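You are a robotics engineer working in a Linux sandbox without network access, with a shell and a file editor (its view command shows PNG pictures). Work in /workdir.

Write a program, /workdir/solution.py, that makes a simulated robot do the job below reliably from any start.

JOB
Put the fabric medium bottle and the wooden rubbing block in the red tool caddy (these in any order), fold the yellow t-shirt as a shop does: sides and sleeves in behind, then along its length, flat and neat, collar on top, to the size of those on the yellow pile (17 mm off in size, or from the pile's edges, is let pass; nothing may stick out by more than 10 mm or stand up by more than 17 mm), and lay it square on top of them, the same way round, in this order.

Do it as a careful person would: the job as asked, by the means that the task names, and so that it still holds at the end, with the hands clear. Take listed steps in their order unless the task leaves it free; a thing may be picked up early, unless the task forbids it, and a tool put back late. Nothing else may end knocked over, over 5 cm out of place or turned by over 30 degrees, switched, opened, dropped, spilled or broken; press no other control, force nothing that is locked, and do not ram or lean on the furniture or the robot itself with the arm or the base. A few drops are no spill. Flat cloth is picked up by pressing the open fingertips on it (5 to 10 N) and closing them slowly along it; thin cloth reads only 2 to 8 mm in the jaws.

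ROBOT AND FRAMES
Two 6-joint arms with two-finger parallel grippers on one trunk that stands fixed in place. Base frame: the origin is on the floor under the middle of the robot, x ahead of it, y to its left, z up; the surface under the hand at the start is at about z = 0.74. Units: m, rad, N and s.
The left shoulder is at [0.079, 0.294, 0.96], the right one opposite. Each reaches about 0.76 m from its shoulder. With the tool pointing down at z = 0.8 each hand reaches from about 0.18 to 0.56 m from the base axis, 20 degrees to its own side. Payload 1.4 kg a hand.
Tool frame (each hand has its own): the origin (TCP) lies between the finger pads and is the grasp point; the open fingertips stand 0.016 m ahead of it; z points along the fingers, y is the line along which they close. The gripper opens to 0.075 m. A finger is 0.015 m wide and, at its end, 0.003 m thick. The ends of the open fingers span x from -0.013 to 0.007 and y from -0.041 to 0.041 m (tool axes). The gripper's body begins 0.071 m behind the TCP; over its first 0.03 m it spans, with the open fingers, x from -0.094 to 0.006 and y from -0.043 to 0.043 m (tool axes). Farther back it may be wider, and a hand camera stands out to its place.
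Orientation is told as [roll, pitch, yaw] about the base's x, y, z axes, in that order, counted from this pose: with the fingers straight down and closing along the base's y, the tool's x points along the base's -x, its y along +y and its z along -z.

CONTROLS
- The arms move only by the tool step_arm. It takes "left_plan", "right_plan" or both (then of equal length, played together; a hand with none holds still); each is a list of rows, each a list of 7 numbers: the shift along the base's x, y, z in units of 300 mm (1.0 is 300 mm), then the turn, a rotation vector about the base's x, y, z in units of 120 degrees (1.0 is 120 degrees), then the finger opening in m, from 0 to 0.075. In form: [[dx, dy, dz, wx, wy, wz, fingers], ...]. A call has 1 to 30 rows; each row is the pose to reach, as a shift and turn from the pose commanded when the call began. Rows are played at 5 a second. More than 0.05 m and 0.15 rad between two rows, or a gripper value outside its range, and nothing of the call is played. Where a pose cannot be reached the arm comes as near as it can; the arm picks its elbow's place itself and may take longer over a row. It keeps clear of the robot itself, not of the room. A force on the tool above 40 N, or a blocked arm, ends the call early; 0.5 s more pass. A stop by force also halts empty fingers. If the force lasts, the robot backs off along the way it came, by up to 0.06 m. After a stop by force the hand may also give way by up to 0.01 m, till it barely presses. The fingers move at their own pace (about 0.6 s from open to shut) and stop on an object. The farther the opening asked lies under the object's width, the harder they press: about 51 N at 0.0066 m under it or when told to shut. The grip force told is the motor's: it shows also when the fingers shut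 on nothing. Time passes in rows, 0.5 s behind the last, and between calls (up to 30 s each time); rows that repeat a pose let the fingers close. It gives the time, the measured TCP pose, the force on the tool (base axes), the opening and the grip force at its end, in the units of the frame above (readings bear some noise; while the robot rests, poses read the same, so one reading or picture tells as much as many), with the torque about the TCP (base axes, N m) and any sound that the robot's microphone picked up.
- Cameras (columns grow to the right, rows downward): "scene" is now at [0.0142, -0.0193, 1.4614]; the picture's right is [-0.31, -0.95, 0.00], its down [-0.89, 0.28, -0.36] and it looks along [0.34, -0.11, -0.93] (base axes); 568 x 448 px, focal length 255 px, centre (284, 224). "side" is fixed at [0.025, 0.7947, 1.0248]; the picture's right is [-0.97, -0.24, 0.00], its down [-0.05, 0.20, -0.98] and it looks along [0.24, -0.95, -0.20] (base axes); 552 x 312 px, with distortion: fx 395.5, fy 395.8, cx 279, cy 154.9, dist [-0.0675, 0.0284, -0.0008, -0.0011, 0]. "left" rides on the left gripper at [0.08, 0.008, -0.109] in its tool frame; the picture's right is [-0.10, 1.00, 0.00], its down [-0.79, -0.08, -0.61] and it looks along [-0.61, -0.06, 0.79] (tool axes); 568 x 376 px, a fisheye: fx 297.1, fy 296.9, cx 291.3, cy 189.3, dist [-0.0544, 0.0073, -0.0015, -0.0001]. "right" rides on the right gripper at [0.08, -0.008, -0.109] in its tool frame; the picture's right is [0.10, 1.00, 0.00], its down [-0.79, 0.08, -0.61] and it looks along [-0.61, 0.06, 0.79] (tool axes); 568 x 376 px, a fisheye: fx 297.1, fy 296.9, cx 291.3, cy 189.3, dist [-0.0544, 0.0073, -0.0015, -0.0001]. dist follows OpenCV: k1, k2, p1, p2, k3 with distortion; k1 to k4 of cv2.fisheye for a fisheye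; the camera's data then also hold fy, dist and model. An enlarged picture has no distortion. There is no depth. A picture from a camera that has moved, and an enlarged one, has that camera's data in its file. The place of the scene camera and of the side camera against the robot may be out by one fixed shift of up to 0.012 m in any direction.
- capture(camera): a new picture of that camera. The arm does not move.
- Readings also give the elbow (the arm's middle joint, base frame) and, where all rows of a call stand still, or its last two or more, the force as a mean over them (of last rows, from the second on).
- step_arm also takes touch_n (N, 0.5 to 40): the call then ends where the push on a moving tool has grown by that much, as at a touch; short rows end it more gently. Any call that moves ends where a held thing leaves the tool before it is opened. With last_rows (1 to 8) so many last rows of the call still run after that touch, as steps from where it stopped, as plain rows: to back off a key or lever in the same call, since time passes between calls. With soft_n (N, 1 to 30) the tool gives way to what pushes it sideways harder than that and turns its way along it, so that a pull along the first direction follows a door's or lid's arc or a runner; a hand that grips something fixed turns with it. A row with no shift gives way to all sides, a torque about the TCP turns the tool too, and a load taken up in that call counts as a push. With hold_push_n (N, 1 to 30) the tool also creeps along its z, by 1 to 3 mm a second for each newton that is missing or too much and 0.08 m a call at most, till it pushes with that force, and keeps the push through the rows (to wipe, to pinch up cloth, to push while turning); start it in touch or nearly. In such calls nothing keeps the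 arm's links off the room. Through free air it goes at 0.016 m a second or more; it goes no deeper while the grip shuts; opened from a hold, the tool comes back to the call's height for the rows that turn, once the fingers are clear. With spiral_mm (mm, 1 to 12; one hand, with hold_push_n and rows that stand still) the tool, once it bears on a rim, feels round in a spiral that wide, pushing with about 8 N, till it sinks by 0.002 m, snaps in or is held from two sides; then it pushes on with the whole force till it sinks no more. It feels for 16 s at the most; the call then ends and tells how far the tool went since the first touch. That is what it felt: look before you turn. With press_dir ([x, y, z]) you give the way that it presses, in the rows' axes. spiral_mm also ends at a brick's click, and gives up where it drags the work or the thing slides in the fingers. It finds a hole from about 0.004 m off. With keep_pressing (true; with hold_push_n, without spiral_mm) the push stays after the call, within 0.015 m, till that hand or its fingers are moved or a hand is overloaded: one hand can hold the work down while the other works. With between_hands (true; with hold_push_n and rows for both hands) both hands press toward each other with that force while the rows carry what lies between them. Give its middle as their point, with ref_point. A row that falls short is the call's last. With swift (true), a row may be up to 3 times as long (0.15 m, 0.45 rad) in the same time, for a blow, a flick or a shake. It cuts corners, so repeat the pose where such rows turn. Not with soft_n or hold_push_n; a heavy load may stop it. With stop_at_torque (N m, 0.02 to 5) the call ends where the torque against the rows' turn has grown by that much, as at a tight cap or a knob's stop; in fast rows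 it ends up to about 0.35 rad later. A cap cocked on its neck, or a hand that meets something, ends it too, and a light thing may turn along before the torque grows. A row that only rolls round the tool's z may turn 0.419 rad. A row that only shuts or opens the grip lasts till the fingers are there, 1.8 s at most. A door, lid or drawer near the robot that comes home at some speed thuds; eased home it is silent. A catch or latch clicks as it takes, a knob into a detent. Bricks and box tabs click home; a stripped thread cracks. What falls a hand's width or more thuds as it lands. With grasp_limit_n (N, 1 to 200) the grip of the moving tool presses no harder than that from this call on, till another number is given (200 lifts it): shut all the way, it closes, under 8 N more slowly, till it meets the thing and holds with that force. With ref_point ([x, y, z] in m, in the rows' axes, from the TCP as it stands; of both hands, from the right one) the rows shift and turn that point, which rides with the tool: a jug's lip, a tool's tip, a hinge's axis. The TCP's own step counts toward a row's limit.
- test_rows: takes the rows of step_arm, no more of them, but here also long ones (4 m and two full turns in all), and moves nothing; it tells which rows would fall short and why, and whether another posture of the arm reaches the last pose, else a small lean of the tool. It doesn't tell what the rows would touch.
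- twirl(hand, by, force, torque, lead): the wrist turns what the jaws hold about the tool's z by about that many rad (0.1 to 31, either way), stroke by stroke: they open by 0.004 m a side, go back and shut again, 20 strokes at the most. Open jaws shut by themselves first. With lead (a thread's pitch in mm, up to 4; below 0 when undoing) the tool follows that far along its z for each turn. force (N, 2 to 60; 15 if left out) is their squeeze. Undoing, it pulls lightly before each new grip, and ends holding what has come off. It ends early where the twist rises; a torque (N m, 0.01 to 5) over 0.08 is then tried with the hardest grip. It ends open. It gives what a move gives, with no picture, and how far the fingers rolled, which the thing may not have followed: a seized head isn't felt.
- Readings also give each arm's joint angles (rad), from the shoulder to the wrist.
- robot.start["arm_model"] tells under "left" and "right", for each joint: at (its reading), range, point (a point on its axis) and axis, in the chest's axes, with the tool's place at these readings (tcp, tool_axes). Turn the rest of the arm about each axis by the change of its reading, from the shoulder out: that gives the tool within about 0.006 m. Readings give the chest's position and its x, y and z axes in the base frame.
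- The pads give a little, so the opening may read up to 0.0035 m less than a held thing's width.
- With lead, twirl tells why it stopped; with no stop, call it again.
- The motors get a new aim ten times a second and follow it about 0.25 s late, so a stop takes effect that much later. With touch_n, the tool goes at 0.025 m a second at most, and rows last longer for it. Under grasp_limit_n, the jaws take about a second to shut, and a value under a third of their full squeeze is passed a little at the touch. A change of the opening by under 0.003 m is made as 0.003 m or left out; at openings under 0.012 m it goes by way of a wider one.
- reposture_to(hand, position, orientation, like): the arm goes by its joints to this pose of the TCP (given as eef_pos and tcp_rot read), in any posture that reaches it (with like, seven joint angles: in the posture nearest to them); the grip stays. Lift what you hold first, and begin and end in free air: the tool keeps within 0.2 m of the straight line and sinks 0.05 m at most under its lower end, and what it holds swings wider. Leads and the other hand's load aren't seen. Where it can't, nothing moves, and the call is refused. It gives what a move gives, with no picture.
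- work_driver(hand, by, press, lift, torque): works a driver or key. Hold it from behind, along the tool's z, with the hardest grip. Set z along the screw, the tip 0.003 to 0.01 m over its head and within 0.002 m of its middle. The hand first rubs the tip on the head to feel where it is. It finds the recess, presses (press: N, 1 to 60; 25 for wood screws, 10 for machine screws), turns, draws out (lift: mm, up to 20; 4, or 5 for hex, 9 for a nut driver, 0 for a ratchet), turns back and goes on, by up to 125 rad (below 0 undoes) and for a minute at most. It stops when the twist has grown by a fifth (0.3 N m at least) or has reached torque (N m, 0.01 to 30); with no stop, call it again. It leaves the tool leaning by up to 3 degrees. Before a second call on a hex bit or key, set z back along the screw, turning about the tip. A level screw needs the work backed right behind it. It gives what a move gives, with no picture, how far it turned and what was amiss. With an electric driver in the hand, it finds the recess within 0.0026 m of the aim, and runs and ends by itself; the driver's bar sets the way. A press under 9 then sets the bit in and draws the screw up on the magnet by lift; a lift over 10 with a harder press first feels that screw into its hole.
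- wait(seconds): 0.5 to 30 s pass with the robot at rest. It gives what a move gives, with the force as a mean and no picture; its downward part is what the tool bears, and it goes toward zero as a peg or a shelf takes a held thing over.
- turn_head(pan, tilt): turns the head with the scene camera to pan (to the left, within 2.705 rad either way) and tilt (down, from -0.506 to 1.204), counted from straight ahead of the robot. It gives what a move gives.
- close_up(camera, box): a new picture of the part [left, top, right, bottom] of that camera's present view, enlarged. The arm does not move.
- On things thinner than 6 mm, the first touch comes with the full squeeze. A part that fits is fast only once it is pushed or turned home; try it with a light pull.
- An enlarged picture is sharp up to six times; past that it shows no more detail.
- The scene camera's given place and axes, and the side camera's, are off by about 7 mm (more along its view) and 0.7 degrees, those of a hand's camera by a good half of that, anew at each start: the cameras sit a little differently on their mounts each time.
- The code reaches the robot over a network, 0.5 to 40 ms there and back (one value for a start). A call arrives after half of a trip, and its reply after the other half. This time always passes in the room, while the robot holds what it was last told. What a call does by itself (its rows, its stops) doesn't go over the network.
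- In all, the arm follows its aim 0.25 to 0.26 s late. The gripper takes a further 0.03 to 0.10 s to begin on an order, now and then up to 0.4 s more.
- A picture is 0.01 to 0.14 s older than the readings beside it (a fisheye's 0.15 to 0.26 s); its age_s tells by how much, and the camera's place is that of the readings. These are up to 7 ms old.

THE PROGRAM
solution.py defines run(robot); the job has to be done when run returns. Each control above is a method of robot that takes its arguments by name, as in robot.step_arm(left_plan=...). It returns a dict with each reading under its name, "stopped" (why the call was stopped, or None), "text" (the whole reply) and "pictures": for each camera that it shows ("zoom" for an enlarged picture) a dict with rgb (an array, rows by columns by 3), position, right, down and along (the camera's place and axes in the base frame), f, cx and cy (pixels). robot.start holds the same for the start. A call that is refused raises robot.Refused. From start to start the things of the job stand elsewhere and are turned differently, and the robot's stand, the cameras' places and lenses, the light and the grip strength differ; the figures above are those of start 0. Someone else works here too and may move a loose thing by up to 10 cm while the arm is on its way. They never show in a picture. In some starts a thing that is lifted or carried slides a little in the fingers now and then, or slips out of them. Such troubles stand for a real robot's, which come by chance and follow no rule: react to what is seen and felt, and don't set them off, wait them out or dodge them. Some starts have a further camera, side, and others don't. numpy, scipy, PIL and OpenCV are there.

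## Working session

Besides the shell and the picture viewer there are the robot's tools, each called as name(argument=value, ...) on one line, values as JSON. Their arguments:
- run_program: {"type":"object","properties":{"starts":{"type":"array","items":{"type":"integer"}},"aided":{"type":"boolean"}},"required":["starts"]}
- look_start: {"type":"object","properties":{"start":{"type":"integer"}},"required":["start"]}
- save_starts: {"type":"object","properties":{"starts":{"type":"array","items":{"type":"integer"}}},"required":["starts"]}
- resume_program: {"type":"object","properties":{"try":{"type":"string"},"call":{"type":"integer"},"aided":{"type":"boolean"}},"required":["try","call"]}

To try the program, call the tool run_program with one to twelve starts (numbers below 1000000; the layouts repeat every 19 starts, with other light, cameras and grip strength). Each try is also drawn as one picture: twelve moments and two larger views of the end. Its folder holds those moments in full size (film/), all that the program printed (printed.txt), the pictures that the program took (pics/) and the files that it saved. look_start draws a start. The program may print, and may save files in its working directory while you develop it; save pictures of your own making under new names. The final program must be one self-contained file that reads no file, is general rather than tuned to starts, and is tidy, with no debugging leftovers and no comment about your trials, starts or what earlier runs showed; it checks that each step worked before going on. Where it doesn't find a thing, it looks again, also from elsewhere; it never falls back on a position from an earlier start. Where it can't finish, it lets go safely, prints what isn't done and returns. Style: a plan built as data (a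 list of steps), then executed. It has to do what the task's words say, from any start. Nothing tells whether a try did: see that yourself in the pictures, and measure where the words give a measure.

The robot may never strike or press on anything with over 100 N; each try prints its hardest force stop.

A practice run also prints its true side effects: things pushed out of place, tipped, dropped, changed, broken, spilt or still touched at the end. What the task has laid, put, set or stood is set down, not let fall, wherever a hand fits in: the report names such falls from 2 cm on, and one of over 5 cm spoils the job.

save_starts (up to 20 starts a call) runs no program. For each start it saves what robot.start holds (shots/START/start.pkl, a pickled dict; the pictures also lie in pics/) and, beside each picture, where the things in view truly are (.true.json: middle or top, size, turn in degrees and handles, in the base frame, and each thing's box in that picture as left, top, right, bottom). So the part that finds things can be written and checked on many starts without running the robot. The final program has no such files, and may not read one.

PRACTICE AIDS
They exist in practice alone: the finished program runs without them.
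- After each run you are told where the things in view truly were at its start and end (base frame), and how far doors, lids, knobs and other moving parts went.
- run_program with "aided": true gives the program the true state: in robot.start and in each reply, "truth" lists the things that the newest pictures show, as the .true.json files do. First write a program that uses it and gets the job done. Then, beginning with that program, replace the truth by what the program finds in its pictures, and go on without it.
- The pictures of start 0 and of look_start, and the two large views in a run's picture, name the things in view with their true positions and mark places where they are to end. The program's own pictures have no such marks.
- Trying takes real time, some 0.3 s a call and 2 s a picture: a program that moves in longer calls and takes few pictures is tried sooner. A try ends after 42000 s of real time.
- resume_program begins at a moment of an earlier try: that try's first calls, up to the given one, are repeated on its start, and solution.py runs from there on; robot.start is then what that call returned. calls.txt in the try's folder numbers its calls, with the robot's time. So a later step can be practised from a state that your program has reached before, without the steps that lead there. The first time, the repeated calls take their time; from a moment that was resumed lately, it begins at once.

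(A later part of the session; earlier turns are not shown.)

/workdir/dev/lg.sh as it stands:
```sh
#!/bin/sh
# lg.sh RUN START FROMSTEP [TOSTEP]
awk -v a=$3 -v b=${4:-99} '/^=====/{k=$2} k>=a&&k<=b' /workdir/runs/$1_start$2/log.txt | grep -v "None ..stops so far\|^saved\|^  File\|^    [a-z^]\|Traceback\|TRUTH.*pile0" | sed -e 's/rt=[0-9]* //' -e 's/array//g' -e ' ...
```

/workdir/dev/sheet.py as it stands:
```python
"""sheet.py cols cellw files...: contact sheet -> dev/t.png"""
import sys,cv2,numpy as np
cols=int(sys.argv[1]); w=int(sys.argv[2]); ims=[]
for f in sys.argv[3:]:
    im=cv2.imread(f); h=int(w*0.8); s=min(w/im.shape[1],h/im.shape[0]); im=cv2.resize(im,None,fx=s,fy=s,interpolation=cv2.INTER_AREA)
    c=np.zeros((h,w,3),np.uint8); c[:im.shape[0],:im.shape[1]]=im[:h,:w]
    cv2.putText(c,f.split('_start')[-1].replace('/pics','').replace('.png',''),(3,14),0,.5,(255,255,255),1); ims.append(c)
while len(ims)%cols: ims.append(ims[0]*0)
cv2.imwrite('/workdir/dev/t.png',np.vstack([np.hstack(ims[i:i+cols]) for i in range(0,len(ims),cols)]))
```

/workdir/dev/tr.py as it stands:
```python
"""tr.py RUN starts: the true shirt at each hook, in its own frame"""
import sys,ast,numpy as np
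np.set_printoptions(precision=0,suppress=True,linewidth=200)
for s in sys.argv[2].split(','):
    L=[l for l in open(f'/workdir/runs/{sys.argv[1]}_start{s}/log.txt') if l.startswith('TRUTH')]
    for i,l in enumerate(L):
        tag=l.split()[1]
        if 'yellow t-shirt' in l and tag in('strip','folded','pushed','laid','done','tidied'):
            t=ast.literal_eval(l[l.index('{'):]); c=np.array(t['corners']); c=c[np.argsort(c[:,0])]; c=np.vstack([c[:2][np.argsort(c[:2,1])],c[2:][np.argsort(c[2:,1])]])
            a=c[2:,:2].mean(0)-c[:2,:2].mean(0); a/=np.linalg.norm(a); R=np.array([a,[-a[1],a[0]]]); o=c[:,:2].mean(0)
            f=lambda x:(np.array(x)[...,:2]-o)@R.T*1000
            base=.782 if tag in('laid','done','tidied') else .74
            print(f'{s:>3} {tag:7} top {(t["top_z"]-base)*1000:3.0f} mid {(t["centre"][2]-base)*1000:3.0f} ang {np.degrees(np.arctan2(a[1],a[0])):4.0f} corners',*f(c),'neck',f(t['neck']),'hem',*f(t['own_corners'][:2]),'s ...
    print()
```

```bash
cd /workdir; cat -n src/f_fold.py | sed -n 270,480p; cat src/g_run.py; cat solution.py; cat dev/dry.py dev/dry_stubs.py
```

```text
   270	    held = pinch_across(job, -FOLD_FROM_COLLAR, outline, FOUR_PLIES)
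   271	    print("held", held)  # DEV
   272	    fold = job.shirt.shifted((-FOLD_FROM_COLLAR, 0))
   273	    nearest = max(FOLD_RANGE[0], job.table_edge + 0.02) - fold.origin[0]
   274	    farthest = np.clip(FOLD_RANGE[1] - fold.origin[0], 0.0, FOLD_ADVANCE)
   275	    way = [(0.0, 0.03)] + [(max(farthest + u, 0.0), height) for u, height in RISING] + [(nearest + u, height) for u, height in TUCKING]
   276	    carry_cloth(job, {hand: [held_pose(hand, fold.at((u, held[hand][1] + 0.002 * side)), CLOTH_Z + height) for u, height in way]
   277	                      for hand, side in SIDES.items()}, 0.03)
   278	    job.hook("top")  # DEV
   279	    job.shirt = job.shirt.shifted((nearest - RIDGE, 0))
   280	    let_go(job, HANDS, -fold.axes[0])
   281	    job.hook("folded")  # DEV
   282	
   283	
   284	# ---------------------------------------------------------------- sliding
   285	
   286	PILE_SPOTS, PILE_PRESS = [(0, 0), (-0.03, 0.015), (-0.05, 0.03)], 12
   287	PACKET_SPOTS, PACKET_PRESS = [(-0.125, 0), (-0.138, 0), (-0.15, 0)], 5
   288	WORKING_ANGLE, WORKING_GAP = -3.0, 0.02
   289	
   290	
   291	def press_poses(job, frames, spots, z):
   292	    """The right hand's poses on one spot of a thing as it goes through some frames, with the fingertips side by side."""
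   293	    for spot, yaw, pitch in itertools.product(spots, (0, -10, 10, -20, 20), sorted(range(-20, 42, 4), key=abs)):
   294	        poses = [Pose(raised(frame.at(spot), z), np.array([frame.angle + yaw, pitch, 0]), 0.075) for frame in frames]
   295	        if all(job.arms.allows("right", pose.tip, pose.lean)[0] for pose in poses):
   296	            return poses
   297	    raise Trouble("a shirt is out of reach")
   298	
   299	
   300	def slide(job, poses, force):
   301	    """Presses the fingertips on what lies at the first pose and slides it through the others."""
   302	    arms, start = job.arms, poses[0]
   303	    arms.move({"right": [start.shifted(0.08 * UP), start.shifted(0.035 * UP)]})
   304	    arms.play([{"right": arms.levelled("right", start).shifted(0.012 * UP)}])
   305	    if arms.touch_down(["right"], force):
   306	        offset, twist = arms.measured("right").tip - start.tip, arms.aim["right"].lean - start.lean
   307	        for end in poses[1:]:
   308	            for _ in range(2 if end is poses[-1] else 1):
   309	                miss = LEVEL @ (end.tip + offset - arms.measured("right").tip)
   310	                if np.linalg.norm(miss) > 0.004:
   311	                    arms.play([{"right": Pose(arms.aim["right"].tip + miss, end.lean + twist, end.opening)}], pace=0.02,
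   312	                              hold_push_n=force, **DOWNWARD)
   313	    eased = replace(arms.aim["right"], tip=raised(arms.measured("right").tip, arms.aim["right"].tip[2]))
   314	    arms.play([{"right": eased}, {"right": eased.shifted(0.05 * UP)}], pace=0.015)
   315	    arms.park(["right"], rise=0.04)
   316	
   317	
   318	def working_place(job):
   319	    """Where the pile is put for the shirt to be laid on it: within reach of both hands, a hand's room from the caddy."""
   320	    y = min(-0.09, job.arms.obstacles["caddy"][0][1] - FOLDED_WIDTH / 2 - 0.085)
   321	    return Frame(np.array([max(0.357, job.table_edge + 0.06), y]), WORKING_ANGLE)
   322	
   323	
   324	def push_shirt_out(job):
   325	    """Slides the folded shirt outward, to make room for the pile between it and the robot."""
   326	    measure_packet(job)
   327	    for _ in range(3):
   328	        goal = working_place(job).shifted((FOLDED_LENGTH / 2 + WORKING_GAP + job.packet_length, 0))
   329	        slide(job, press_poses(job, [job.shirt, goal], PACKET_SPOTS, CLOTH_Z + 0.012), PACKET_PRESS)
   330	        job.shirt = goal
   331	        measure_packet(job)
   332	        job.hook("pushed")  # DEV
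   333	        if np.linalg.norm(job.shirt.origin - goal.origin) < 0.02 and abs(job.shirt.angle - goal.angle) < 6:
   334	            return
   335	    raise Trouble("the shirt does not slide")
   336	
   337	
   338	def fetch_pile(job):
   339	    """Slides the pile in line with the shirt, behind its fold."""
   340	    job.pile_home = see_pile(job, job.pile.origin)
   341	    job.set_pile(job.pile_home, PILE_Z)
   342	    goal = job.shirt.shifted((-job.packet_length - WORKING_GAP - FOLDED_LENGTH / 2, 0))
   343	    for _ in range(4):
   344	        beside = [goal.shifted((0, -0.22))] if goal.local(job.pile.origin)[1] < -0.25 else []
   345	        slide(job, press_poses(job, [job.pile, *beside, goal], PILE_SPOTS, PILE_Z + 0.003), PILE_PRESS)
   346	        job.set_pile(see_pile(job, goal.origin), PILE_Z)
   347	        if np.linalg.norm(job.pile.origin - goal.origin) < 0.014 and abs(job.pile.angle - goal.angle) < 6:
   348	            return
   349	    raise Trouble("the pile does not come within reach of both hands")
   350	
   351	
   352	# ---------------------------------------------------------------- onto the pile
   353	
   354	# How far from the fold it is pinched, and how far the fold ends up behind the hands.
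   355	FOLD_PINCH, FOLD_OVERRUN = 0.026, 0.025
   356	# The way of the held fold as (distance short of its end, height over the pile, tilt of the hands), in stretches. The
   357	# first runs so high that the shirt's ends climb the pile's edge without pushing it along; the others steer the collar.
   358	DRAWING = [[(0.21, 0.045, 15), (0.17, 0.068, 15), (0.085, 0.068, 15), (0.05, 0.055, 5)], [(0.022, 0.035, 0)], [(0.0, 0.016, 0)]]
   359	MOST_STEER = 6.0
   360	# The way of the opening fingers that lays the pinched fold over, as (outward, up, opening).
   361	SMOOTHING = [(0.012, 0.0, 0.03), (0.02, 0.01, 0.03), (0.034, 0.004, 0.03), (0.042, -0.004, 0.03), (0.042, 0.03, 0.03)]
   362	
   363	
   364	def pile_view(job):
   365	    return job.look(box_round(job.pile.origin, 0.19))
   366	
   367	
   368	def near_end(job):
   369	    """The edges of the pile's near end, which stay in view while the shirt is drawn on, in the pile's frame."""
   370	    edges = chart(pile_view(job), box_round(job.pile.origin, 0.16), PILE_Z - 0.007)
   371	    outline = np.column_stack([job.pile.local(edges), edges[:, 2], edges[:, 3:] @ job.pile.axes.T])
   372	    return outline[(outline[:, 0] < -0.075) & (abs(outline[:, 1]) < 0.11)]
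   373	
   374	
   375	def collar_aside(job, pile_end, short):
   376	    """Looks where the pile is now, and returns how far to the left of its place on it the held shirt's collar is."""
   377	    view = pile_view(job)
   378	    fit = fit_outline(view, job.pile, pile_end, least=60)
   379	    job.set_pile(fit[0] if fit else job.pile, PILE_Z)
   380	    goal = job.pile.shifted(job.marks[0] + (job.packet_length / 2 + short, 0))
   381	    collar = find_neck(view, goal.shifted((0.012, 0)), PILE_Z + 0.012)
   382	    print("LAY", job.pile, collar is not None and goal.local(collar))  # DEV
   383	    return 0.0 if collar is None else goal.local(collar)[1]
   384	
   385	
   386	def lay_on_pile(job):
   387	    """Takes the folded shirt by its fold and draws it up onto the pile, which pulls both its halves straight."""
   388	    length, pile_end = job.packet_length, near_end(job)
   389	    held = pinch_across(job, FOLD_PINCH - length, np.vstack([job.packet_edges, job.pile.place(PILE_OUTLINE)]), BOTH_PLIES)
   390	    print("held", held)  # DEV
   391	    ways, steer = {hand: [held_pose(hand, job.shirt.at(held[hand]), CLOTH_Z + 0.035)] for hand in HANDS}, 0.0
   392	    for stretch in DRAWING:
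   393	        for short, height, tilt in stretch:
   394	            fold = Frame(job.pile.at((FOLD_OVERRUN - length / 2 + short, 0)), job.pile.angle + steer)
   395	            for hand, side in SIDES.items():
   396	                ways[hand].append(held_pose(hand, fold.at((0, held[hand][1] + 0.002 * side)), PILE_Z + height, tilt))
   397	        carry_cloth(job, ways, 0.02)
   398	        ways = {hand: [] for hand in HANDS}
   399	        steer = np.clip(steer - 0.8 * np.degrees(collar_aside(job, pile_end, short) / length), -MOST_STEER, MOST_STEER)
   400	        print("LAY steer", steer)  # DEV
   401	        job.hook("over")  # DEV
   402	    let_go(job, HANDS, -job.pile.axes[0], SMOOTHING)
   403	    job.set_pile(job.pile, PILE_Z + PACKET_THICKNESS)
   404	    job.hook("done")  # DEV
   405	
   406	
   407	# ---------------------------------------------------------------- the pile's way back
   408	
   409	# How the hand is held against the pile's left foot, so that only the fingertips touch, and how it may lean otherwise.
   410	PUSH_LEAN = np.array([90, -12, 0])
   411	PUSH_CHANGES = np.array([(-yaw, pitch, 0) for yaw in range(0, 32, 2) for pitch in sorted(range(-14, 13, 2), key=abs)])
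   412	PUSH_GAP, PUSH_DOWN, PUSH_HEIGHT, PUSH_SPOT = 0.014, 4, 0.008, (0.003, FOLDED_WIDTH / 2 + 0.01)
   413	# The sharpest turn that a pushed pile follows, in degrees a metre, and how far ahead it is steered.
   414	SHARPEST_TURN, LOOK_AHEAD = 200, 0.12
   415	NEAREST_PILE = PLATFORM[1][0] + FOLDED_LENGTH / 2 + 0.04
   416	
   417	
   418	def stroke(job, goal):
   419	    """The right hand's poses for one push toward goal, and where the pile is then.
   420	
   421	    A pushed pile goes square to the two fingertips, so it is steered like a cart, as far as the wrist turns.
   422	    """
   423	    distance, lane = -job.pile.local(goal.origin)[1], Frame(goal.origin, goal.angle / 2)
   424	    length = PUSH_GAP + (distance if distance < 0.17 else min(0.24, distance - 0.09))
   425	    count = 2 + int(length / 0.02)
   426	    poses, end, ahead = [], job.pile, job.pile.shifted((0, PUSH_GAP))
   427	    for _ in range(count + 1):
   428	        pose = Pose(raised(ahead.at(PUSH_SPOT), TABLE_Z + 0.01), PUSH_LEAN + (ahead.angle, 0, 0), 0.075)
   429	        pose = job.arms.posture("right", pose, PUSH_CHANGES, slack=0.016)
   430	        if pose is None:
   431	            break
   432	        poses.append(pose)
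   433	        end = Frame(ahead.origin, pose.lean[0] - PUSH_LEAN[0])
   434	        astray = min(lane.local(end.origin)[0], end.origin[0] - NEAREST_PILE)
   435	        wanted = lane.angle - np.clip(np.degrees(astray / LOOK_AHEAD), -25, 25)
   436	        turn = np.clip((wanted - end.angle) * count / length, -SHARPEST_TURN, SHARPEST_TURN)
   437	        ahead = Frame(end.at((0, -length / count)), end.angle + turn * length / count)
   438	    return poses, end
   439	
   440	
   441	def push_pile(job, goal):
   442	    """Slides the pile toward goal with the fingertips against its foot, just clear of the table."""
   443	    arms = job.arms
   444	    poses, end = stroke(job, goal)
   445	    if len(poses) < 3:
   446	        raise Trouble("the hand does not get beside the pile")
   447	    arms.move({"right": [poses[0].shifted(0.11 * UP)]})
   448	    arms.settle({"right": poses[0]}, keep=LEVEL)
   449	    arms.play([{"right": replace(arms.aim["right"], tip=raised(arms.aim["right"].tip, TABLE_Z + 0.016))}], pace=0.02)
   450	    if arms.touch_down(["right"], PUSH_DOWN) and arms.measured("right").tip[2] < TABLE_Z + 0.03:
   451	        level = arms.measured("right").tip[2] + PUSH_HEIGHT - poses[0].tip[2]
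   452	        if arms.play([{"right": pose.shifted(level * UP)} for pose in poses]):
   453	            arms.settle({"right": poses[-1]}, keep=LEVEL)
   454	        job.pile = end
   455	        arms.play([{"right": arms.aim["right"].shifted(raised(0.025 * end.axes[1], 0.012))}])
   456	    arms.park(["right"], rise=0.1)
   457	
   458	
   459	def is_home(pile, home):
   460	    return np.linalg.norm(pile.origin - home.origin) < 0.045 and abs(pile.angle - home.angle) < 25
   461	
   462	
   463	def return_pile(job):
   464	    """Slides the pile back to its place, following it by the print of the shirt that lies on top."""
   465	    home, job.shirt = job.pile_home, None
   466	    if home is None or is_home(job.pile, home):
   467	        return
   468	    job.arms.obstacles.pop("pile", None)
   469	    marker, _ = see_print(job, job.pile.origin, job.pile_top)
   470	    slip, twist = marker.local(job.pile.origin), job.pile.angle - marker.angle
   471	    for _ in range(6):
   472	        if job.pile.local(home.origin)[1] > -0.018:
   473	            break
   474	        push_pile(job, home)
   475	        marker, _ = see_print(job, job.pile.origin, job.pile_top)
   476	        job.pile = Frame(marker.at(slip), marker.angle + twist)
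   477	        print("PILE", job.pile, home)  # DEV
   478	        job.hook("home")  # DEV
   479	    if not is_home(job.pile, home):
   480	        raise Trouble("the pile is not back in its place")

# ---------------------------------------------------------------- the plan

def let_go_safely(job):
    """Lowers whatever the hands hold until it is borne, opens them and takes them clear."""
    arms = job.arms
    shut = [hand for hand in HANDS if arms.aim[hand].opening == 0]
    if shut:
        arms.play([{hand: replace(arms.aim[hand], tip=raised(arms.aim[hand].tip, CLOTH_Z + 0.015)) for hand in shut}],
                  pace=0.01, touch_n=8)
        arms.grip(shut, 0.06)
    arms.park()


PLAN = [
    ("look over the table", survey),
    ("put the bottle in the caddy", put_in_caddy, BOTTLE),
    ("put the block in the caddy", put_in_caddy, BLOCK),
    ("take the shirt by the hem", take_hem),
    ("take the shirt by the shoulder", take_shoulder),
    ("fold the sides and sleeves in behind", fold_sides),
    ("fold the shirt along its length", fold_length),
    ("slide the shirt outward", push_shirt_out),
    ("draw the pile within reach of both hands", fetch_pile),
    ("lay the shirt on the pile", lay_on_pile),
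    ("slide the pile back to its place", return_pile),
]
TIDYING_UP = [("let go safely", let_go_safely), PLAN[-1]]


def carry_out(job, steps):
    """Does steps in order until one fails. Returns the names of those that are not done."""
    for number, (name, action, *arguments) in enumerate(steps):
        try:
            action(job, *arguments)
        except Exception as trouble:
            print(f"Could not {name}: {trouble}.")
            return [step[0] for step in steps[number:]]
    return []


def run(robot):
    job = Job(robot)
    undone = carry_out(job, PLAN)
    if undone and not carry_out(job, TIDYING_UP):
        undone = undone[:-1]
    print(f"Not done: {'; '.join(undone)}." if undone else "Done.")
import sys; sys.path.insert(0,'/workdir/dev')
from harness import *
def side(spy,pts):
    if 'sv' not in spy.__dict__:
        try: spy.sv=M.View(spy.capture(camera='side')['pictures']['side'])
        except spy.Refused: spy.sv=None
    if spy.sv is None: return
    px=spy.sv.project(np.array(pts)); lo=np.maximum(px.min(0),0).astype(int); hi=np.minimum(px.max(0),(552,312)).astype(int)
    spy.close_up(camera='side',box=[*lo.tolist(),*hi.tolist()])
def hook(job,tag):
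    spy=job.robot; log('HOOK',tag)
    if tag=='strip': side(spy,[(.2,-.04,.72),(.75,-.04,.72),(.2,-.2,.85)])
    elif tag=='top':
        x,y=job.arms.aim['left'].tip[:2]
        side(spy,[(x-.06,y+.05,.73),(x+.28,y+.05,.73),(x-.06,y-.15,.86),(x+.28,y-.15,.86)])
    else:
        x,y=job.pile.origin if tag in('laid','done','home','over') else job.shirt.at((-.115,0))
        d=.28 if tag=='over' else .16
        side(spy,[(x-.16,y+.1,.73),(x+d,y+.1,.73),(x-.16,y-.1,.88),(x+d,y-.1,.88)])
        if tag in('done',): job.look((x-.17,x+.17,y-.17,y+.17))
    spy.wait(seconds=.5); truth(spy,tag)
M.Job.hook=hook
h=0.15 if START in (4,40,12) else 0.13
M.RISING=[(-0.03,0.6*h),(0.0,h)]; M.TUCKING=[(0.8*h,h),(0.4*h,0.6*h),(0.02,0.04),(0.0,0.018)]
def run(robot):
    drive(robot)
"""kinematic dry run of the cloth steps with vision stubbed"""
import sys,pickle,time; sys.path[:0]=['/workdir/dev','/workdir']
import numpy as np, main as M
from main import *
np.set_printoptions(precision=3,suppress=True,linewidth=190)
XY=[(.193,-.14),(.243,-.19),(.293,-.29),(.193,-.19),(.343,-.14),(.193,-.19),(.243,-.14),(.293,-.19),(.293,-.24),(.343,-.19),(.243,-.19),(.243,-.24),(.193,-.24),(.343,-.14),(.293,-.29),(.243,-.24),(.293,-.14),(.193,-.24),(.193,-.09)]
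P=[(.338,-.506,10),(.424,-.567,-5),(.425,-.682,3),(.321,-.572,14),(.444,-.469,-2),(.379,-.571,-4),(.395,-.537,-5),(.44,-.583,-4),(.416,-.618,8),(.498,-.587,1),(.368,-.542,-5),(.406,-.611,10),(.345,-.611,5),(.501,-.533,5),(.483,-.669,-10),(.394,-.614,-16),(.391,-.537,-1),(.324,-.644,5),(.404,-.485,-1)]
LAY={k:XY[k]+P[k] for k in range(19)}; LAY[98]=(.343,-.24,.51,-.64,8); LAY[99]=(.293,-.29,.49,-.69,-12)
V='-v' in sys.argv; Q='-q' in sys.argv
class Mock:
    class Refused(Exception): pass
    def __init__(s):
        s.start=pickle.load(open('/workdir/shots/0/start.pkl','rb')); s.st=dict(s.start,stopped=None,text=''); s.t=0; s.reset()
    def reset(s): s.stat=dict(slackL=9,slackR=9,gap=9,room=9,turn=0)
    def pose(s,h):
        turn=Rotation.from_euler('xyz',s.st[h+'_tcp_rot']).as_matrix()@FINGERS_DOWN
        return np.array(s.st[h+'_eef_pos'])+turn@TCP_TO_TIP,turn
    def test_rows(s,**k): return {'text':'every row is in reach'}
    def reposture_to(s,hand,position,orientation,like):
        s.st[hand+'_eef_pos']=np.array(position); s.st[hand+'_tcp_rot']=np.array(orientation); s.cmd.pop(hand,None); return dict(s.st)
    cmd={}
    def step_arm(s,**kw):
        hs=[h for h in HANDS if h+'_plan' in kw]; base={h:(np.array(s.st[h+'_eef_pos'])-s.cmd.pop(h,0)*UP,Rotation.from_euler('xyz',s.st[h+'_tcp_rot'])) for h in hs}
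        n=len(kw[hs[0]+'_plan'])
        for i in range(n):
            for h in hs:
                r=kw[h+'_plan'][i]; p=base[h][0]+np.array(r[:3])*.3; R=Rotation.from_rotvec(np.array(r[3:6])*np.radians(120))*base[h][1]
                prev=np.array(kw[h+'_plan'][i-1]) if i else np.zeros(7)
                assert np.linalg.norm(np.array(r[:3])-prev[:3])*.3<.05,(h,i)
                turn=(R*Rotation.from_euler('xyz',s.st[h+'_tcp_rot']).inv()).magnitude(); assert turn<.15,turn
                s.st[h+'_eef_pos']=p; s.st[h+'_tcp_rot']=R.as_euler('xyz'); s.st[h+'_width']=max(r[6],.003); s.st[h+'_wrist_force']=[0,0,12]
                if 'hold_push_n' in kw: s.st[h+'_eef_pos']=p+((job.pile_top+.003 if action.__name__ in('fetch_pile',) else .7475)-s.pose(h)[0][2])*UP; s.cmd[h]=.006
            sh={h:arm_shape(h,s.pose(h)[0],s.pose(h)[1][None]) for h in HANDS}
            gap=(np.linalg.norm(sh['left'][0][0][:,None]-sh['right'][0][0],axis=2)-ARM_ROOM-ARM_ROOM[:,None]).min()
            room=min((np.linalg.norm((q:=sh[h][0][0][-len(PART_ROOM):])-np.clip(q,lo,hi),axis=1)-PART_ROOM).min() for h in HANDS for nm,(lo,hi) in [*job.arms.obstacles.items(),('p',PLATFORM)] if nm!='pile')
            for k,v in dict(slackL=sh['left'][1][0],slackR=sh['right'][1][0],gap=gap,room=room).items(): s.stat[k]=min(s.stat[k],round(float(v),3))
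            if V and (i%3==2 or i==n-1 or min(sh[h][1][0] for h in hs)<.005):
                job.arms.reading=s.st; print('   ',*[f"{h[0]} {job.arms.measured(h).tip} {job.arms.measured(h).lean.round()} {s.st[h+'_width']:.3f}" for h in hs],round(gap,3),round(room,3),[round(float(sh[h][1][0]),3) for h in hs])
        s.t+=n*.2+.5; return dict(s.st)
M.print=lambda *a:None
exec(open('/workdir/dev/dry_stubs.py').read())
for k in [int(a) for a in sys.argv[1:] if a[0]!='-'] or LAY:
    x0,yc,px,py,pa=LAY[k]; m=Mock(); job=Job(m); job.arms.park(rise=0)
    job.shirt=Frame(np.array([x0,yc]),0.); job.table_edge=x0-.045; job.pile_home=Frame(np.array([px,py]),pa); job.set_pile(job.pile_home,PILE_Z)
    job.arms.obstacles['wall']=((-1,-2,0),(2,yc-.542,2)); job.avoid('caddy',np.array([x0+.155,yc+.385])+CORNERS*CADDY_SIZE,.78)
    job.avoid('bottle',np.array([x0+.105,yc+.393])+CORNERS*.024,.844)
    job.sight=lambda *a:None; job.hook=lambda *a:None
    print('==',k,LAY[k])
    for name,action,*a in PLAN[3:]:
        m.reset(); t0=m.t; c0=time.process_time()
        if V: print(name)
        try: action(job,*a)
        except Trouble as e: print('  TROUBLE',name,e); break
        st=m.stat
        if not Q or min(st['slackL'],st['slackR'])<.012 or st['gap']<-.005 or st['room']<-.003:
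            print(f'  {action.__name__:15s} t={m.t-t0:.0f} cpu={time.process_time()-c0:.1f}',m.stat,*([job.pile.origin,round(job.pile.angle)] if 'pile' in action.__name__ else [job.arms.aim[h].tip for h in HANDS]+[job.arms.aim[h].lean.round() for h in HANDS] if 'take' in action.__name__ else []))
E0=np.zeros((0,5))
M.locate_shirt=lambda job,g,o:(g,None); M.see_pile=lambda job,near:Frame(near,job.pile.angle if np.allclose(near,job.pile.origin) else job.shirt.angle)
def ms(job): job.marks=np.array([(0,0),(-.174,.017)]); return .184,E0
def mp(job): job.packet_length=.23; job.packet_edges=E0
M.measure_strip=ms; M.measure_packet=mp; M.near_end=lambda job:E0; M.pile_view=lambda job:None; M.fit_outline=lambda *a,**k:None
M.find_neck=lambda view,g,z:g.origin
def sp(job,near,z):
    if '-p' in sys.argv: print('      pile',job.pile.origin,round(job.pile.angle),job.arms.aim['right'].lean)
    return job.pile,None
M.see_print=sp
Job.look=lambda job,box:None
```

```bash
cd /workdir; ls runs | tail -20; for r in 036 037; do for d in runs/${r}_start*; do echo "== $d"; grep -h "^LAY\|^PILE" $d/log.txt | cut -c1-170; done; done; cat dev/harness.py
```

```text
034_start4
034_start9
035_start10
035_start12
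035_start18
035_start2
035_start4
035_start7
036_start10
036_start12
036_start28
036_start4
036_start40
036_start7
037_start12
037_start14
037_start17
037_start4
037_start40
037_start9
== runs/036_start10
LAY Frame(origin=array([ 0.347, -0.084]), angle=np.float64(-0.8394577602563851)) [-0.004  0.003]
LAY steer -0.5966208728803433
LAY Frame(origin=array([ 0.347, -0.084]), angle=np.float64(-0.8744926999206326)) [-0.004 -0.004]
LAY steer 0.19887362429339395
LAY Frame(origin=array([ 0.3469, -0.0848]), angle=np.float64(-0.6414105861844147)) [-0.003 -0.001]
LAY steer 0.3977472485868121
PILE Frame(origin=array([ 0.3516, -0.3235]), angle=np.float64(2.232334740579765)) Frame(origin=array([ 0.3674, -0.5476]), angle=np.float64(-5.588072874012696))
PILE Frame(origin=array([ 0.3576, -0.4516]), angle=np.float64(2.7059935805175344)) Frame(origin=array([ 0.3674, -0.5476]), angle=np.float64(-5.588072874012696))
PILE Frame(origin=array([ 0.3643, -0.5392]), angle=np.float64(2.6091550804406354)) Frame(origin=array([ 0.3674, -0.5476]), angle=np.float64(-5.588072874012696))
== runs/036_start12
== runs/036_start28
LAY Frame(origin=array([ 0.3646, -0.0681]), angle=np.float64(-5.205042997245447)) [-0.009  0.001]
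LAY steer -0.19384704602497024
LAY Frame(origin=array([ 0.365 , -0.0675]), angle=np.float64(-4.459021680055916)) [-0.01  -0.003]
LAY steer 0.3876940920498554
LAY Frame(origin=array([ 0.3772, -0.0677]), angle=np.float64(-4.4274022051442365)) [-0.021 -0.004]
LAY steer 1.1630822761496282
PILE Frame(origin=array([ 0.4195, -0.2961]), angle=np.float64(19.11825915585049)) Frame(origin=array([ 0.4983, -0.589 ]), angle=np.float64(1.1124450125377172))
PILE Frame(origin=array([ 0.487 , -0.4879]), angle=np.float64(16.600892829194688)) Frame(origin=array([ 0.4983, -0.589 ]), angle=np.float64(1.1124450125377172))
PILE Frame(origin=array([ 0.5073, -0.5774]), angle=np.float64(5.131721669283589)) Frame(origin=array([ 0.4983, -0.589 ]), angle=np.float64(1.1124450125377172))
== runs/036_start4
== runs/036_start40
LAY Frame(origin=array([ 0.3409, -0.1509]), angle=np.float64(1.4867364052927872)) [-0.028  0.025]
LAY steer -5.048667927048601
LAY Frame(origin=array([ 0.3407, -0.1509]), angle=np.float64(1.299572075018312)) [-0.019  0.009]
LAY steer -6.0
LAY Frame(origin=array([ 0.3407, -0.1509]), angle=np.float64(1.299572075018312)) [-0.017  0.006]
LAY steer -6.0
PILE Frame(origin=array([ 0.3641, -0.3939]), angle=np.float64(7.806664985171573)) Frame(origin=array([ 0.4286, -0.6884]), angle=np.float64(1.8853098765476655))
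PILE Frame(origin=array([ 0.3716, -0.4785]), angle=np.float64(9.333086839757264)) Frame(origin=array([ 0.4286, -0.6884]), angle=np.float64(1.8853098765476655))
PILE Frame(origin=array([ 0.379 , -0.5311]), angle=np.float64(12.599712531320726)) Frame(origin=array([ 0.4286, -0.6884]), angle=np.float64(1.8853098765476655))
PILE Frame(origin=array([ 0.3874, -0.5694]), angle=np.float64(16.456136398369374)) Frame(origin=array([ 0.4286, -0.6884]), angle=np.float64(1.8853098765476655))
PILE Frame(origin=array([ 0.3874, -0.5694]), angle=np.float64(16.455649909508047)) Frame(origin=array([ 0.4286, -0.6884]), angle=np.float64(1.8853098765476655))
PILE Frame(origin=array([ 0.3874, -0.5692]), angle=np.float64(16.567539178123717)) Frame(origin=array([ 0.4286, -0.6884]), angle=np.float64(1.8853098765476655))
== runs/036_start7
LAY Frame(origin=array([ 0.3511, -0.0823]), angle=np.float64(-1.8524117458412068)) [-0.011 -0.012]
LAY steer 2.3143886141483443
LAY Frame(origin=array([ 0.3513, -0.0824]), angle=np.float64(-2.0236094623845577)) [-0.007 -0.011]
LAY steer 4.435911510450994
LAY Frame(origin=array([ 0.3513, -0.0824]), angle=np.float64(-2.0236094623845577)) [-0.007 -0.005]
LAY steer 5.400240099679461
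PILE Frame(origin=array([ 0.3906, -0.3176]), angle=np.float64(15.994811661595419)) Frame(origin=array([ 0.4388, -0.5877]), angle=np.float64(-4.794043766342233))
PILE Frame(origin=array([ 0.4405, -0.4881]), angle=np.float64(10.804691140703325)) Frame(origin=array([ 0.4388, -0.5877]), angle=np.float64(-4.794043766342233))
PILE Frame(origin=array([ 0.4561, -0.5796]), angle=np.float64(-2.3200879393588583)) Frame(origin=array([ 0.4388, -0.5877]), angle=np.float64(-4.794043766342233))
== runs/037_start12
LAY Frame(origin=array([ 0.3627, -0.094 ]), angle=np.float64(-1.6216083185440526)) [ 0.    -0.003]
LAY steer 0.5976043770024052
LAY Frame(origin=array([ 0.3628, -0.094 ]), angle=np.float64(-1.7033102333539816)) [0.001 0.   ]
LAY steer 0.5976043770023824
LAY Frame(origin=array([ 0.3626, -0.0944]), angle=np.float64(-1.8954711632413161)) [ 0.001 -0.003]
LAY steer 1.1952087540047893
PILE Frame(origin=array([ 0.3265, -0.3317]), angle=np.float64(-9.519154821505671)) Frame(origin=array([ 0.3361, -0.611 ]), angle=np.float64(4.645670989664189))
PILE Frame(origin=array([ 0.3309, -0.502 ]), angle=np.float64(-6.109838507811636)) Frame(origin=array([ 0.3361, -0.611 ]), angle=np.float64(4.645670989664189))
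PILE Frame(origin=array([ 0.3314, -0.5963]), angle=np.float64(-3.5766366028656105)) Frame(origin=array([ 0.3361, -0.611 ]), angle=np.float64(4.645670989664189))
== runs/037_start14
== runs/037_start17
LAY Frame(origin=array([ 0.2983, -0.0866]), angle=np.float64(11.973613852189867)) False
LAY steer 0.0
LAY Frame(origin=array([ 0.3347, -0.0842]), angle=np.float64(16.155004892618983)) False
LAY steer 0.0
LAY Frame(origin=array([ 0.3358, -0.0894]), angle=np.float64(15.850328079651488)) [-0.02   0.012]
LAY steer -2.4069510484647787
== runs/037_start4
== runs/037_start40
LAY Frame(origin=array([ 0.3506, -0.1547]), angle=np.float64(2.1675547852443)) [-0.014  0.015]
LAY steer -2.9902568684756208
LAY Frame(origin=array([ 0.3507, -0.1553]), angle=np.float64(1.9793558029373834)) [-0.015  0.005]
LAY steer -3.9870091579675093
LAY Frame(origin=array([ 0.3507, -0.1553]), angle=np.float64(1.9793558029373834)) [-0.014 -0.005]
LAY steer -2.990256868475663
PILE Frame(origin=array([ 0.4057, -0.3976]), angle=np.float64(-9.559071985368696)) Frame(origin=array([ 0.4272, -0.6822]), angle=np.float64(1.9342555824959198))
PILE Frame(origin=array([ 0.388 , -0.4582]), angle=np.float64(-8.448752799894187)) Frame(origin=array([ 0.4272, -0.6822]), angle=np.float64(1.9342555824959198))
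PILE Frame(origin=array([ 0.3973, -0.5434]), angle=np.float64(-8.437661748241062)) Frame(origin=array([ 0.4272, -0.6822]), angle=np.float64(1.9342555824959198))
== runs/037_start9
LAY Frame(origin=array([ 0.3579, -0.0878]), angle=np.float64(-1.2165251072135503)) [-0.007 -0.006]
LAY steer 1.2123529760336562
LAY Frame(origin=array([ 0.358 , -0.0875]), angle=np.float64(-1.066344962331304)) [-0.006 -0.008]
LAY steer 2.8288236107452045
LAY Frame(origin=array([ 0.358 , -0.0875]), angle=np.float64(-1.066344962331304)) [-0.006 -0.004]
LAY steer 3.6370589281009673
PILE Frame(origin=array([ 0.4376, -0.3178]), angle=np.float64(21.676515365590628)) Frame(origin=array([ 0.4974, -0.5938]), angle=np.float64(0.9201336755405922))
PILE Frame(origin=array([ 0.5073, -0.5028]), angle=np.float64(3.8281127842124043)) Frame(origin=array([ 0.4974, -0.5938]), angle=np.float64(0.9201336755405922))
PILE Frame(origin=array([ 0.5084, -0.5797]), angle=np.float64(-5.214269406363744)) Frame(origin=array([ 0.4974, -0.5938]), angle=np.float64(0.9201336755405922))
"""dev wrapper: logs every call, pickles the job after each step, can resume."""
import sys,os,re,time,pickle,builtins,traceback,shutil,inspect
import numpy as np
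sys.path.insert(0,'/workdir')
shutil.copy('/workdir/main.py','main_used.py')
import main as M
np.set_printoptions(precision=4,suppress=True,linewidth=200)
LOG=open('log.txt','a',buffering=1)
def log(*a): builtins.print(*a,file=LOG)
M.print=log
START=int(re.findall(r'start(\d+)',os.getcwd())[0])
class Spy:
    def __init__(s,robot): s.r=robot; s.Refused=robot.Refused; s.start=robot.start; s.n=0; s.t0=time.time(); s.job=None; s.T={}; s.pend=None; s.note(robot.start)
    def note(s,r):
        for t in r.get('truth') or []:
            n=t['name']
            if 'folded' in n: n='pile' if t['centre'][2]>0.76 else 'pile0'
            s.T[n]=t
    def flush(s):
        if s.pend:
            tag,hs,r=s.pend; s.pend=None; a=s.job.arms
            for h in hs:
                m=a.measured(h)
                log(f"{tag} {h[0].upper()} p={m.tip} e={np.round((m.tip-a.aim[h].tip)*1000).astype(int)} lean={np.round(m.lean).astype(int)} F={r[h+'_wrist_force']} w={r[h+'_width']} g={r[h+'_gripper_force']}")
            extra=[t for t in r['text'].split('\n') if not t.startswith(('clock','left_','right_','chest','head')) and 'joints allow' not in t and not t.startswith('stops so far')]
            if extra or r['stopped']: log('    !',r['stopped'],extra)
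    def __getattr__(s,name):
        f=getattr(s.r,name)
        def g(**kw):
            s.flush()
            r=f(**kw); s.n+=1; s.note(r)
            st=[x.function for x in inspect.stack(0) if x.filename.endswith('main.py') and x.function not in('play','<genexpr>','<dictcomp>')]
            tag=f"#{s.n} t={r.get('clock')} rt={time.time()-s.t0:.0f} {'<'.join(st[:2])}"
            if name=='step_arm':
                hs=[h for h in M.HANDS if h+'_plan' in kw]; s.pend=(tag+f" n={len(kw[hs[0]+'_plan'])}",hs,r)
            elif name=='test_rows':
                if 'fall short' in r['text']: log(tag,'TEST',r['text'][:300])
            else: log(tag,name,kw)
            return r
        return g
def wrap(name):
    f=getattr(M,name)
    def g(*a,**k):
        r=f(*a,**k)
        d=r
        if name=='measure_packet': d=(a[0].shirt,round(a[0].packet_length,4))
        if name=='register': d=((r.motion*[1000,1000,1000,57,57,57]).round(1),r.matched)
        log('   >',name,d); return r
    setattr(M,name,g)
for n in 'register see_pile find_caddy measure_packet measure_shirt look_for hover_over'.split():
    if hasattr(M,n): wrap(n)
def truth(spy,tag=''):
    for k in('yellow t-shirt','pile','pile0'):
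        if k in spy.T: log('TRUTH',tag,k,{a:b for a,b in spy.T[k].items() if a not in('name','box','size','foot_top_z')})
def drive(robot,steps=None,resume=None,after=None):
    spy=Spy(robot); job=M.Job(spy); spy.job=job
    if resume:
        d=pickle.load(open(resume,'rb')); spy.n=d.pop('n'); job.__dict__.update(d); job.robot=spy; job.arms.robot=spy
    for k,(name,action,*args) in enumerate(M.PLAN):
        if steps is not None and k not in steps: continue
        log('=====',k,name)
        try: action(job,*args)
        except Exception as e:
            spy.flush(); log('FAILED',traceback.format_exc()); print('FAILED at',k,repr(e))
            try:
                job.arms.grip(M.HANDS,0.03); job.arms.park(); job.look((0.17,0.75,-0.5,0.2)); truth(spy)
            except Exception: log(traceback.format_exc())
            return job
        spy.flush(); log('errors',{h:np.r_[e[:3]*1000,np.degrees(e[3:])].round(1) for h,e in job.arms.errors.items()}); truth(spy,'(last seen)')
        job.robot=job.arms.robot=None
        pickle.dump(dict(job.__dict__,n=spy.n),open(f'state{k}.pkl','wb')); job.robot=job.arms.robot=spy
        log('saved',k,'at call',spy.n)
        if after: after(k,job,spy)
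    return job
```

```bash
cd /workdir; cat dev/hk.py; W=170 dev/lg.sh 037 17 8 9 | tail -70
```

```text
"""hk.py RUN starts tag[,tag] kinds cols cellw : sheet of the pictures taken in hooks. kinds: s(ide) t(op) l r"""
import sys,glob,json,re,os
run,starts,tags,kinds,cols,w=sys.argv[1:7]
out=[]
for s in starts.split(','):
    d=f'/workdir/runs/{run}_start{s}'
    pics=sorted(f for f in glob.glob(d+'/pics/*.png') if not f.split('/')[-1].startswith('000'))
    ev=[];tag=None
    for l in open(d+'/log.txt'):
        if l.startswith('HOOK'): tag=l.split()[1]
        m=re.search(r" (capture|close_up) \{'camera': '(\w+)'",l)
        if m: ev.append((tag,m.group(1),m.group(2)))
        if " wait {" in l: tag=None
    pics=pics[len(pics)-len(ev):]
    for t in tags.split(','):
        for k in kinds:
            want={'s':('close_up','side'),'t':('close_up','scene'),'l':('capture','left'),'r':('capture','right')}[k]
            out+=[p for p,e in zip(pics,ev) if e==(t,*want)][-1:]
os.system(f'python3 /workdir/dev/sheet.py {cols} {w} '+' '.join(out))
#255 t=282.3 press_on<pinch n=2 L p=[ 0.5233 -0.0253 0.7546] e=[-6 -4 -2] lean=[-98 37 -3] F=[-9.6, 3.4, 1.0] w=0.0497 g=0.1
#256 t=283.4 touch_down<press_on n=3 L p=[ 0.5216 -0.0257 0.7511] e=[-8 -4 6] lean=[-98 38 -4] F=[-0.7, 0.3, 5.5] w=0.0497 g=0.0
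#257 t=284.5 touch_down<press_on n=3 L p=[ 0.5215 -0.0272 0.7492] e=[-8 -5 6] lean=[-98 38 -4] F=[-4.9, 2.9, 6.1] w=0.0496 g=0.0
#258 sight<pinch capture
 > register (([ 1.9, -0.6, 0.1, -0.1, -0.2, 0. ]), 88)
misses {'left': ([-0.0018, 0.001 , 0. ]), 'right': ([ 0.0008, -0.0002, 0. ])}
#259 t=285.4 pinch<pinch_across n=1 L p=[ 0.5232 -0.0273 0.7678] e=[-7 -6 -5] lean=[-98 38 -4] F=[2.4, -1.4, -1.9] w=0.0497 g=0.0
#261 t=286.9 move<approach n=4 L p=[ 0.5171 -0.0277 0.7859] e=[-15 -5 0] lean=[-99 39 2] F=[-10.5, 3.6, 1.4] w=0.0497 g=0.0
#262 t=287.8 press_on<pinch n=2 L p=[ 0.5278 -0.0269 0.7558] e=[-5 -4 0] lean=[-98 38 -2] F=[-7.9, 2.7, 0.7] w=0.0497 g=0.1
#263 t=288.9 touch_down<press_on n=3 L p=[ 0.5237 -0.0261 0.7504] e=[-9 -3 6] lean=[-98 38 -3] F=[3.1, -1.7, 3.7] w=0.0497 g=0.1
#264 t=290.2 touch_down<press_on n=3 L p=[ 0.5239 -0.0282 0.7484] e=[-8 -5 6] lean=[-98 39 -3] F=[-1.8, 1.5, 7.9] w=0.0496 g=0.1
#265 t=291.3 touch_down<press_on n=3 L p=[ 0.5239 -0.0283 0.7492] e=[-8 -6 6] lean=[-98 39 -3] F=[-5.4, 2.7, 7.4] w=0.0496 g=0.1
held {'left': ([-0.1965, 0.0561]), 'right': ([-0.198 , -0.0586])}
#266 t=292.5 grip<pinch n=1 L p=[ 0.5291 -0.0324 0.7503] e=[ -3 -10 6] lean=[-98 40 -2] F=[-8.8, 3.7, 7.7] w=0.0045 g=49.9
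#268 t=296.5 move<carry_cloth n=16 L p=[ 0.3109 -0.0151 0.8337] e=[-1 -4 -1] lean=[-98 38 7] F=[-2.2, 3.1, -0.1] w=0.0042 g=50.2
#268 t=296.5 move<carry_cloth n=16 R p=[ 0.3119 -0.1301 0.8363] e=[ 4 -1 1] lean=[78 36 -7] F=[1.4, -0.1, 1.2] w=0.0069 g=25.6
#269 look<pile_view close_up
 > register (([ 81. , 78.2, 0. , 0. , -0. , -14. ]), 386)
votes 0.0045083575
LAY Frame(origin=([ 0.2983, -0.0866]), angle=np.float64(11.973613852189867)) False
LAY steer 0.0
HOOK over
#270 lay_on_pile close_up
#271 t=298.0 lay_on_pile wait {'seconds': 0.5}
TRUTH over yellow t-shirt {'centre': [0.378, -0.085, 0.796], 'corners': [[0.297, 0.001, 0.831], [0.305, -0.173, 0.829], [0.478, -0.183, 0.765], [0.467, 0.008, 0.765]], 't
TRUTH over pile {'centre': [0.298, -0.099, 0.771], 'yaw': -80.0, 'tilt': 0}
#273 t=299.6 move<carry_cloth n=5 L p=[ 0.2115 -0.0471 0.8112] e=[-9 -3 -4] lean=[-99 38 1] F=[1.6, -1.5, 2.0] w=0.0042 g=50.2
#273 t=299.6 move<carry_cloth n=5 R p=[ 0.2459 -0.1599 0.8153] e=[1 0 0] lean=[78 36 -1] F=[3.5, 2.7, -1.6] w=0.0069 g=25.0
#274 look<pile_view close_up
 > register (([-29.2, 19.3, -0. , 0. , 0. , -4.2]), 98)
votes 0.0024244825
LAY Frame(origin=([ 0.3347, -0.0842]), angle=np.float64(16.155004892618983)) False
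LAY steer 0.0
HOOK over
#275 lay_on_pile close_up
#276 t=301.3 lay_on_pile wait {'seconds': 0.5}
TRUTH over yellow t-shirt {'centre': [0.301, -0.095, 0.793], 'corners': [[0.199, -0.031, 0.808], [0.24, -0.203, 0.808], [0.425, -0.161, 0.781], [0.362, 0.02, 0.778]], 'to
TRUTH over pile {'centre': [0.254, -0.117, 0.771], 'yaw': -68.0, 'tilt': 0}
#278 t=302.3 move<carry_cloth n=2 L p=[ 0.2216 -0.0567 0.7911] e=[-11 -3 -5] lean=[-98 38 0] F=[-4.1, 3.1, 5.1] w=0.0042 g=49.9
#278 t=302.3 move<carry_cloth n=2 R p=[ 0.2548 -0.1689 0.7936] e=[-11 -2 -2] lean=[77 36 2] F=[-3.9, 2.0, 1.3] w=0.0069 g=25.3
#279 look<pile_view close_up
 > register (([-1.6, 3.6, 0. , 0. , -0. , 0.3]), 110)
votes 0.011082126
LAY Frame(origin=([ 0.3358, -0.0894]), angle=np.float64(15.850328079651488)) [-0.02 0.012]
LAY steer -2.4069510484647787
HOOK over
#280 lay_on_pile close_up
#281 t=303.9 lay_on_pile wait {'seconds': 0.5}
TRUTH over yellow t-shirt {'centre': [0.305, -0.098, 0.789], 'corners': [[0.203, -0.034, 0.788], [0.25, -0.212, 0.786], [0.428, -0.162, 0.768], [0.363, 0.019, 0.779]], 't
TRUTH over pile {'centre': [0.254, -0.117, 0.771], 'yaw': -68.0, 'tilt': 0}
#282 move<let_go TEST left hand would fall short: row 3, 4, 5, 6 (row 3: the arm would meet the robot's body; short by 0.004 m and 0.0 rad; another posture of the arm rea
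#283 move<let_go TEST left hand would fall short: row 3, 4, 5, 6 (row 3: the arm would meet the robot's body; short by 0.004 m and 0.0 rad; another posture of the arm rea
#284 move<let_go TEST left hand would fall short: row 3, 4, 5, 6 (row 3: the arm would meet the robot's body; short by 0.004 m and 0.0 rad; another posture of the arm rea
#285 move<let_go TEST left hand would fall short: row 3, 4, 5, 6 (row 3: the arm would meet the robot's body; short by 0.004 m and 0.0 rad; another posture of the arm rea
 ~~~~~~^^^^^^^^^^^
 ~~~~~~^^^^^^^^^^^^^^^^^^^^^^^^^^^^^^^^^^^^^^^^^^
 ~~~~~~~~~^^^^^^^^^^^^^^^^^^^^^^^^^^^^^^^^^^^^^^^^^^^^^^^^^^^^^^^^^^^^^^^^^^^^^^^^^^^^^^^^^^^^^^^^^^^^^^^^^^^^^
 for hand in hands}, pace=0.016)
 ^^^^^^^^^^^^^^^^^^^^^^^^^^^^^^^
main.Trouble: an arm finds no clear way

#286 t=305.3 grip n=1 L p=[ 0.2212 -0.0582 0.7915] e=[-12 -5 -5] lean=[-98 39 0] F=[-2.5, 3.8, 2.4] w=0.0302 g=0.0
#286 t=305.3 grip n=1 R p=[ 0.2592 -0.1689 0.7945] e=[-7 -2 -1] lean=[78 36 1] F=[0.5, 0.5, 1.2] w=0.0299 g=0.0
#288 t=310.2 move<park n=20 L p=[0.3685 0.4111 1.1101] e=[-12 -9 -10] lean=[13 59 0] F=[-0.6, -0.8, -2.6] w=0.0452 g=0.1
#288 t=310.2 move<park n=20 R p=[ 0.4173 -0.4157 1.2738] e=[-3 4 -6] lean=[-13 79 0] F=[-2.4, 0.2, -4.4] w=0.0449 g=0.0
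#289 t=310.9 park reposture_to {'hand': 'left', 'position': [0.36827216311740735, 0.39889841181435504, 1.1143458095494403], 'orientation': [-2.7755575615628914e-17, -1.04
#290 t=311.6 park reposture_to {'hand': 'right', 'position': [0.41480440112018924, -0.4320071077383968, 1.2789863087164806], 'orientation': [1.942890293094024e-16, -1.396
#291 look close_up
TRUTH yellow t-shirt {'centre': [0.304, -0.098, 0.789], 'corners': [[0.188, -0.054, 0.792], [0.239, -0.21, 0.794], [0.428, -0.162, 0.765], [0.363, 0.02, 0.774]], 'top_z':
TRUTH pile {'centre': [0.254, -0.117, 0.771], 'yaw': -68.0, 'tilt': 0}
```

```bash
cd /workdir; python3 dev/hk.py 037 17,12 pushed,over s,t 4 480; python3 dev/tr.py 037 17,12
```

```text
 17 strip   top  30 mid   7 ang   -4 corners [-212.  -92.] [-207.   92.] [214. -89.] [204.  89.] neck [218.  -9.] hem [-209.   55.] [-210.  -22.] slv [128.  71.] [132. -27.]
 17 folded  top  42 mid  14 ang   -3 corners [-97. -93.] [-100.   93.] [106. -94.] [91. 94.] neck [106. -13.] hem [-42.  35.] [-27. -27.] slv [25. 55.] [ 29. -33.]
 17 pushed  top  42 mid  14 ang   -4 corners [-99. -90.] [-101.   90.] [108. -94.] [92. 94.] neck [109. -13.] hem [-41.  33.] [-25. -27.] slv [27. 55.] [ 32. -34.]

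 12 strip   top  21 mid   6 ang   -5 corners [-206.  -96.] [-209.   96.] [217. -92.] [198.  92.] neck [221.  -2.] hem [-210.   49.] [-204.  -34.] slv [132.  50.] [129. -47.]
 12 folded  top  40 mid  13 ang   -2 corners [-104.  -92.] [-94.  92.] [103. -99.] [96. 99.] neck [109.  -9.] hem [-7. 49.] [  8. -44.] slv [34. 33.] [ 38. -34.]
 12 pushed  top  40 mid  13 ang    0 corners [-103.  -91.] [-95.  91.] [103. -99.] [95. 99.] neck [109.  -8.] hem [-7. 48.] [ 11. -43.] slv [36. 34.] [ 40. -33.]
 12 done    top  32 mid   9 ang    1 corners [-100.  -88.] [-99.  88.] [ 101. -109.] [ 98. 109.] neck [117.  -2.] hem [106.  71.] [ 99. -39.] slv [57. 38.] [ 47. -29.]
Traceback (most recent call last):
  File "/workdir/dev/hk.py", line 17, in <module>
    want={'s':('close_up','side'),'t':('close_up','scene'),'l':('capture','left'),'r':('capture','right')}[k]
         ~~~~~~~~~~~~~~~~~~~~~~~~~~~~~~~~~~~~~~~~~~~~~~~~~~~~~~~~~~~~~~~~~~~~~~~~~~~~~~~~~~~~~~~~~~~~~~~~~^^^
KeyError: ','
```

```bash
cd /workdir; python3 dev/hk.py 037 17,12,9 pushed,over st 4 450; ls runs/037_start17/pics | tail -12; grep -n "TRUTH.*pile\|TRUTH pushed\|TRUTH (last seen) yellow" runs/037_start17/log.txt | cut -c1-420 | tail -14
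```

```text
305_zoom.json
305_zoom.png
310_zoom.json
310_zoom.png
311_zoom.json
311_zoom.png
315_zoom.json
315_zoom.png
316_zoom.json
316_zoom.png
327_zoom.json
327_zoom.png
226:TRUTH (last seen) yellow t-shirt {'centre': [0.588, -0.1, 0.754], 'corners': [[0.498, -0.184, 0.76], [0.704, -0.201, 0.749], [0.7, -0.013, 0.749], [0.508, -0.004, 0.76]], 'top_z': 0.782, 'own_corners': [[0.564, -0.065, 0.741], [0.576, -0.126, 0.741], [0.633, -0.047, 0.747], [0.632, -0.136, 0.758]], 'lies_open': 0.29, 'neck': [0.71, -0.121, 0.742]}
227:TRUTH (last seen) pile {'centre': [0.324, -0.644, 0.771], 'yaw': -85.0, 'tilt': 0}
228:TRUTH (last seen) pile0 {'centre': [0.337, -0.636, 0.75], 'yaw': -88.0, 'tilt': 0}
275:TRUTH (last seen) yellow t-shirt {'centre': [0.588, -0.1, 0.754], 'corners': [[0.498, -0.184, 0.76], [0.704, -0.201, 0.749], [0.7, -0.013, 0.749], [0.508, -0.004, 0.76]], 'top_z': 0.782, 'own_corners': [[0.564, -0.065, 0.741], [0.576, -0.126, 0.741], [0.633, -0.047, 0.747], [0.632, -0.136, 0.758]], 'lies_open': 0.29, 'neck': [0.71, -0.121, 0.742]}
276:TRUTH (last seen) pile {'centre': [0.349, -0.081, 0.771], 'yaw': -92.0, 'tilt': 0}
277:TRUTH (last seen) pile0 {'centre': [0.359, -0.094, 0.75], 'yaw': -94.0, 'tilt': 0}
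411:TRUTH over pile {'centre': [0.298, -0.099, 0.771], 'yaw': -80.0, 'tilt': 0}
412:TRUTH over pile0 {'centre': [0.324, -0.099, 0.75], 'yaw': -85.0, 'tilt': 0}
424:TRUTH over pile {'centre': [0.254, -0.117, 0.771], 'yaw': -68.0, 'tilt': 0}
425:TRUTH over pile0 {'centre': [0.28, -0.112, 0.75], 'yaw': -73.0, 'tilt': 0}
437:TRUTH over pile {'centre': [0.254, -0.117, 0.771], 'yaw': -68.0, 'tilt': 0}
438:TRUTH over pile0 {'centre': [0.28, -0.112, 0.75], 'yaw': -73.0, 'tilt': 0}
467:TRUTH  pile {'centre': [0.254, -0.117, 0.771], 'yaw': -68.0, 'tilt': 0}
468:TRUTH  pile0 {'centre': [0.28, -0.112, 0.75], 'yaw': -73.0, 'tilt': 0}
```

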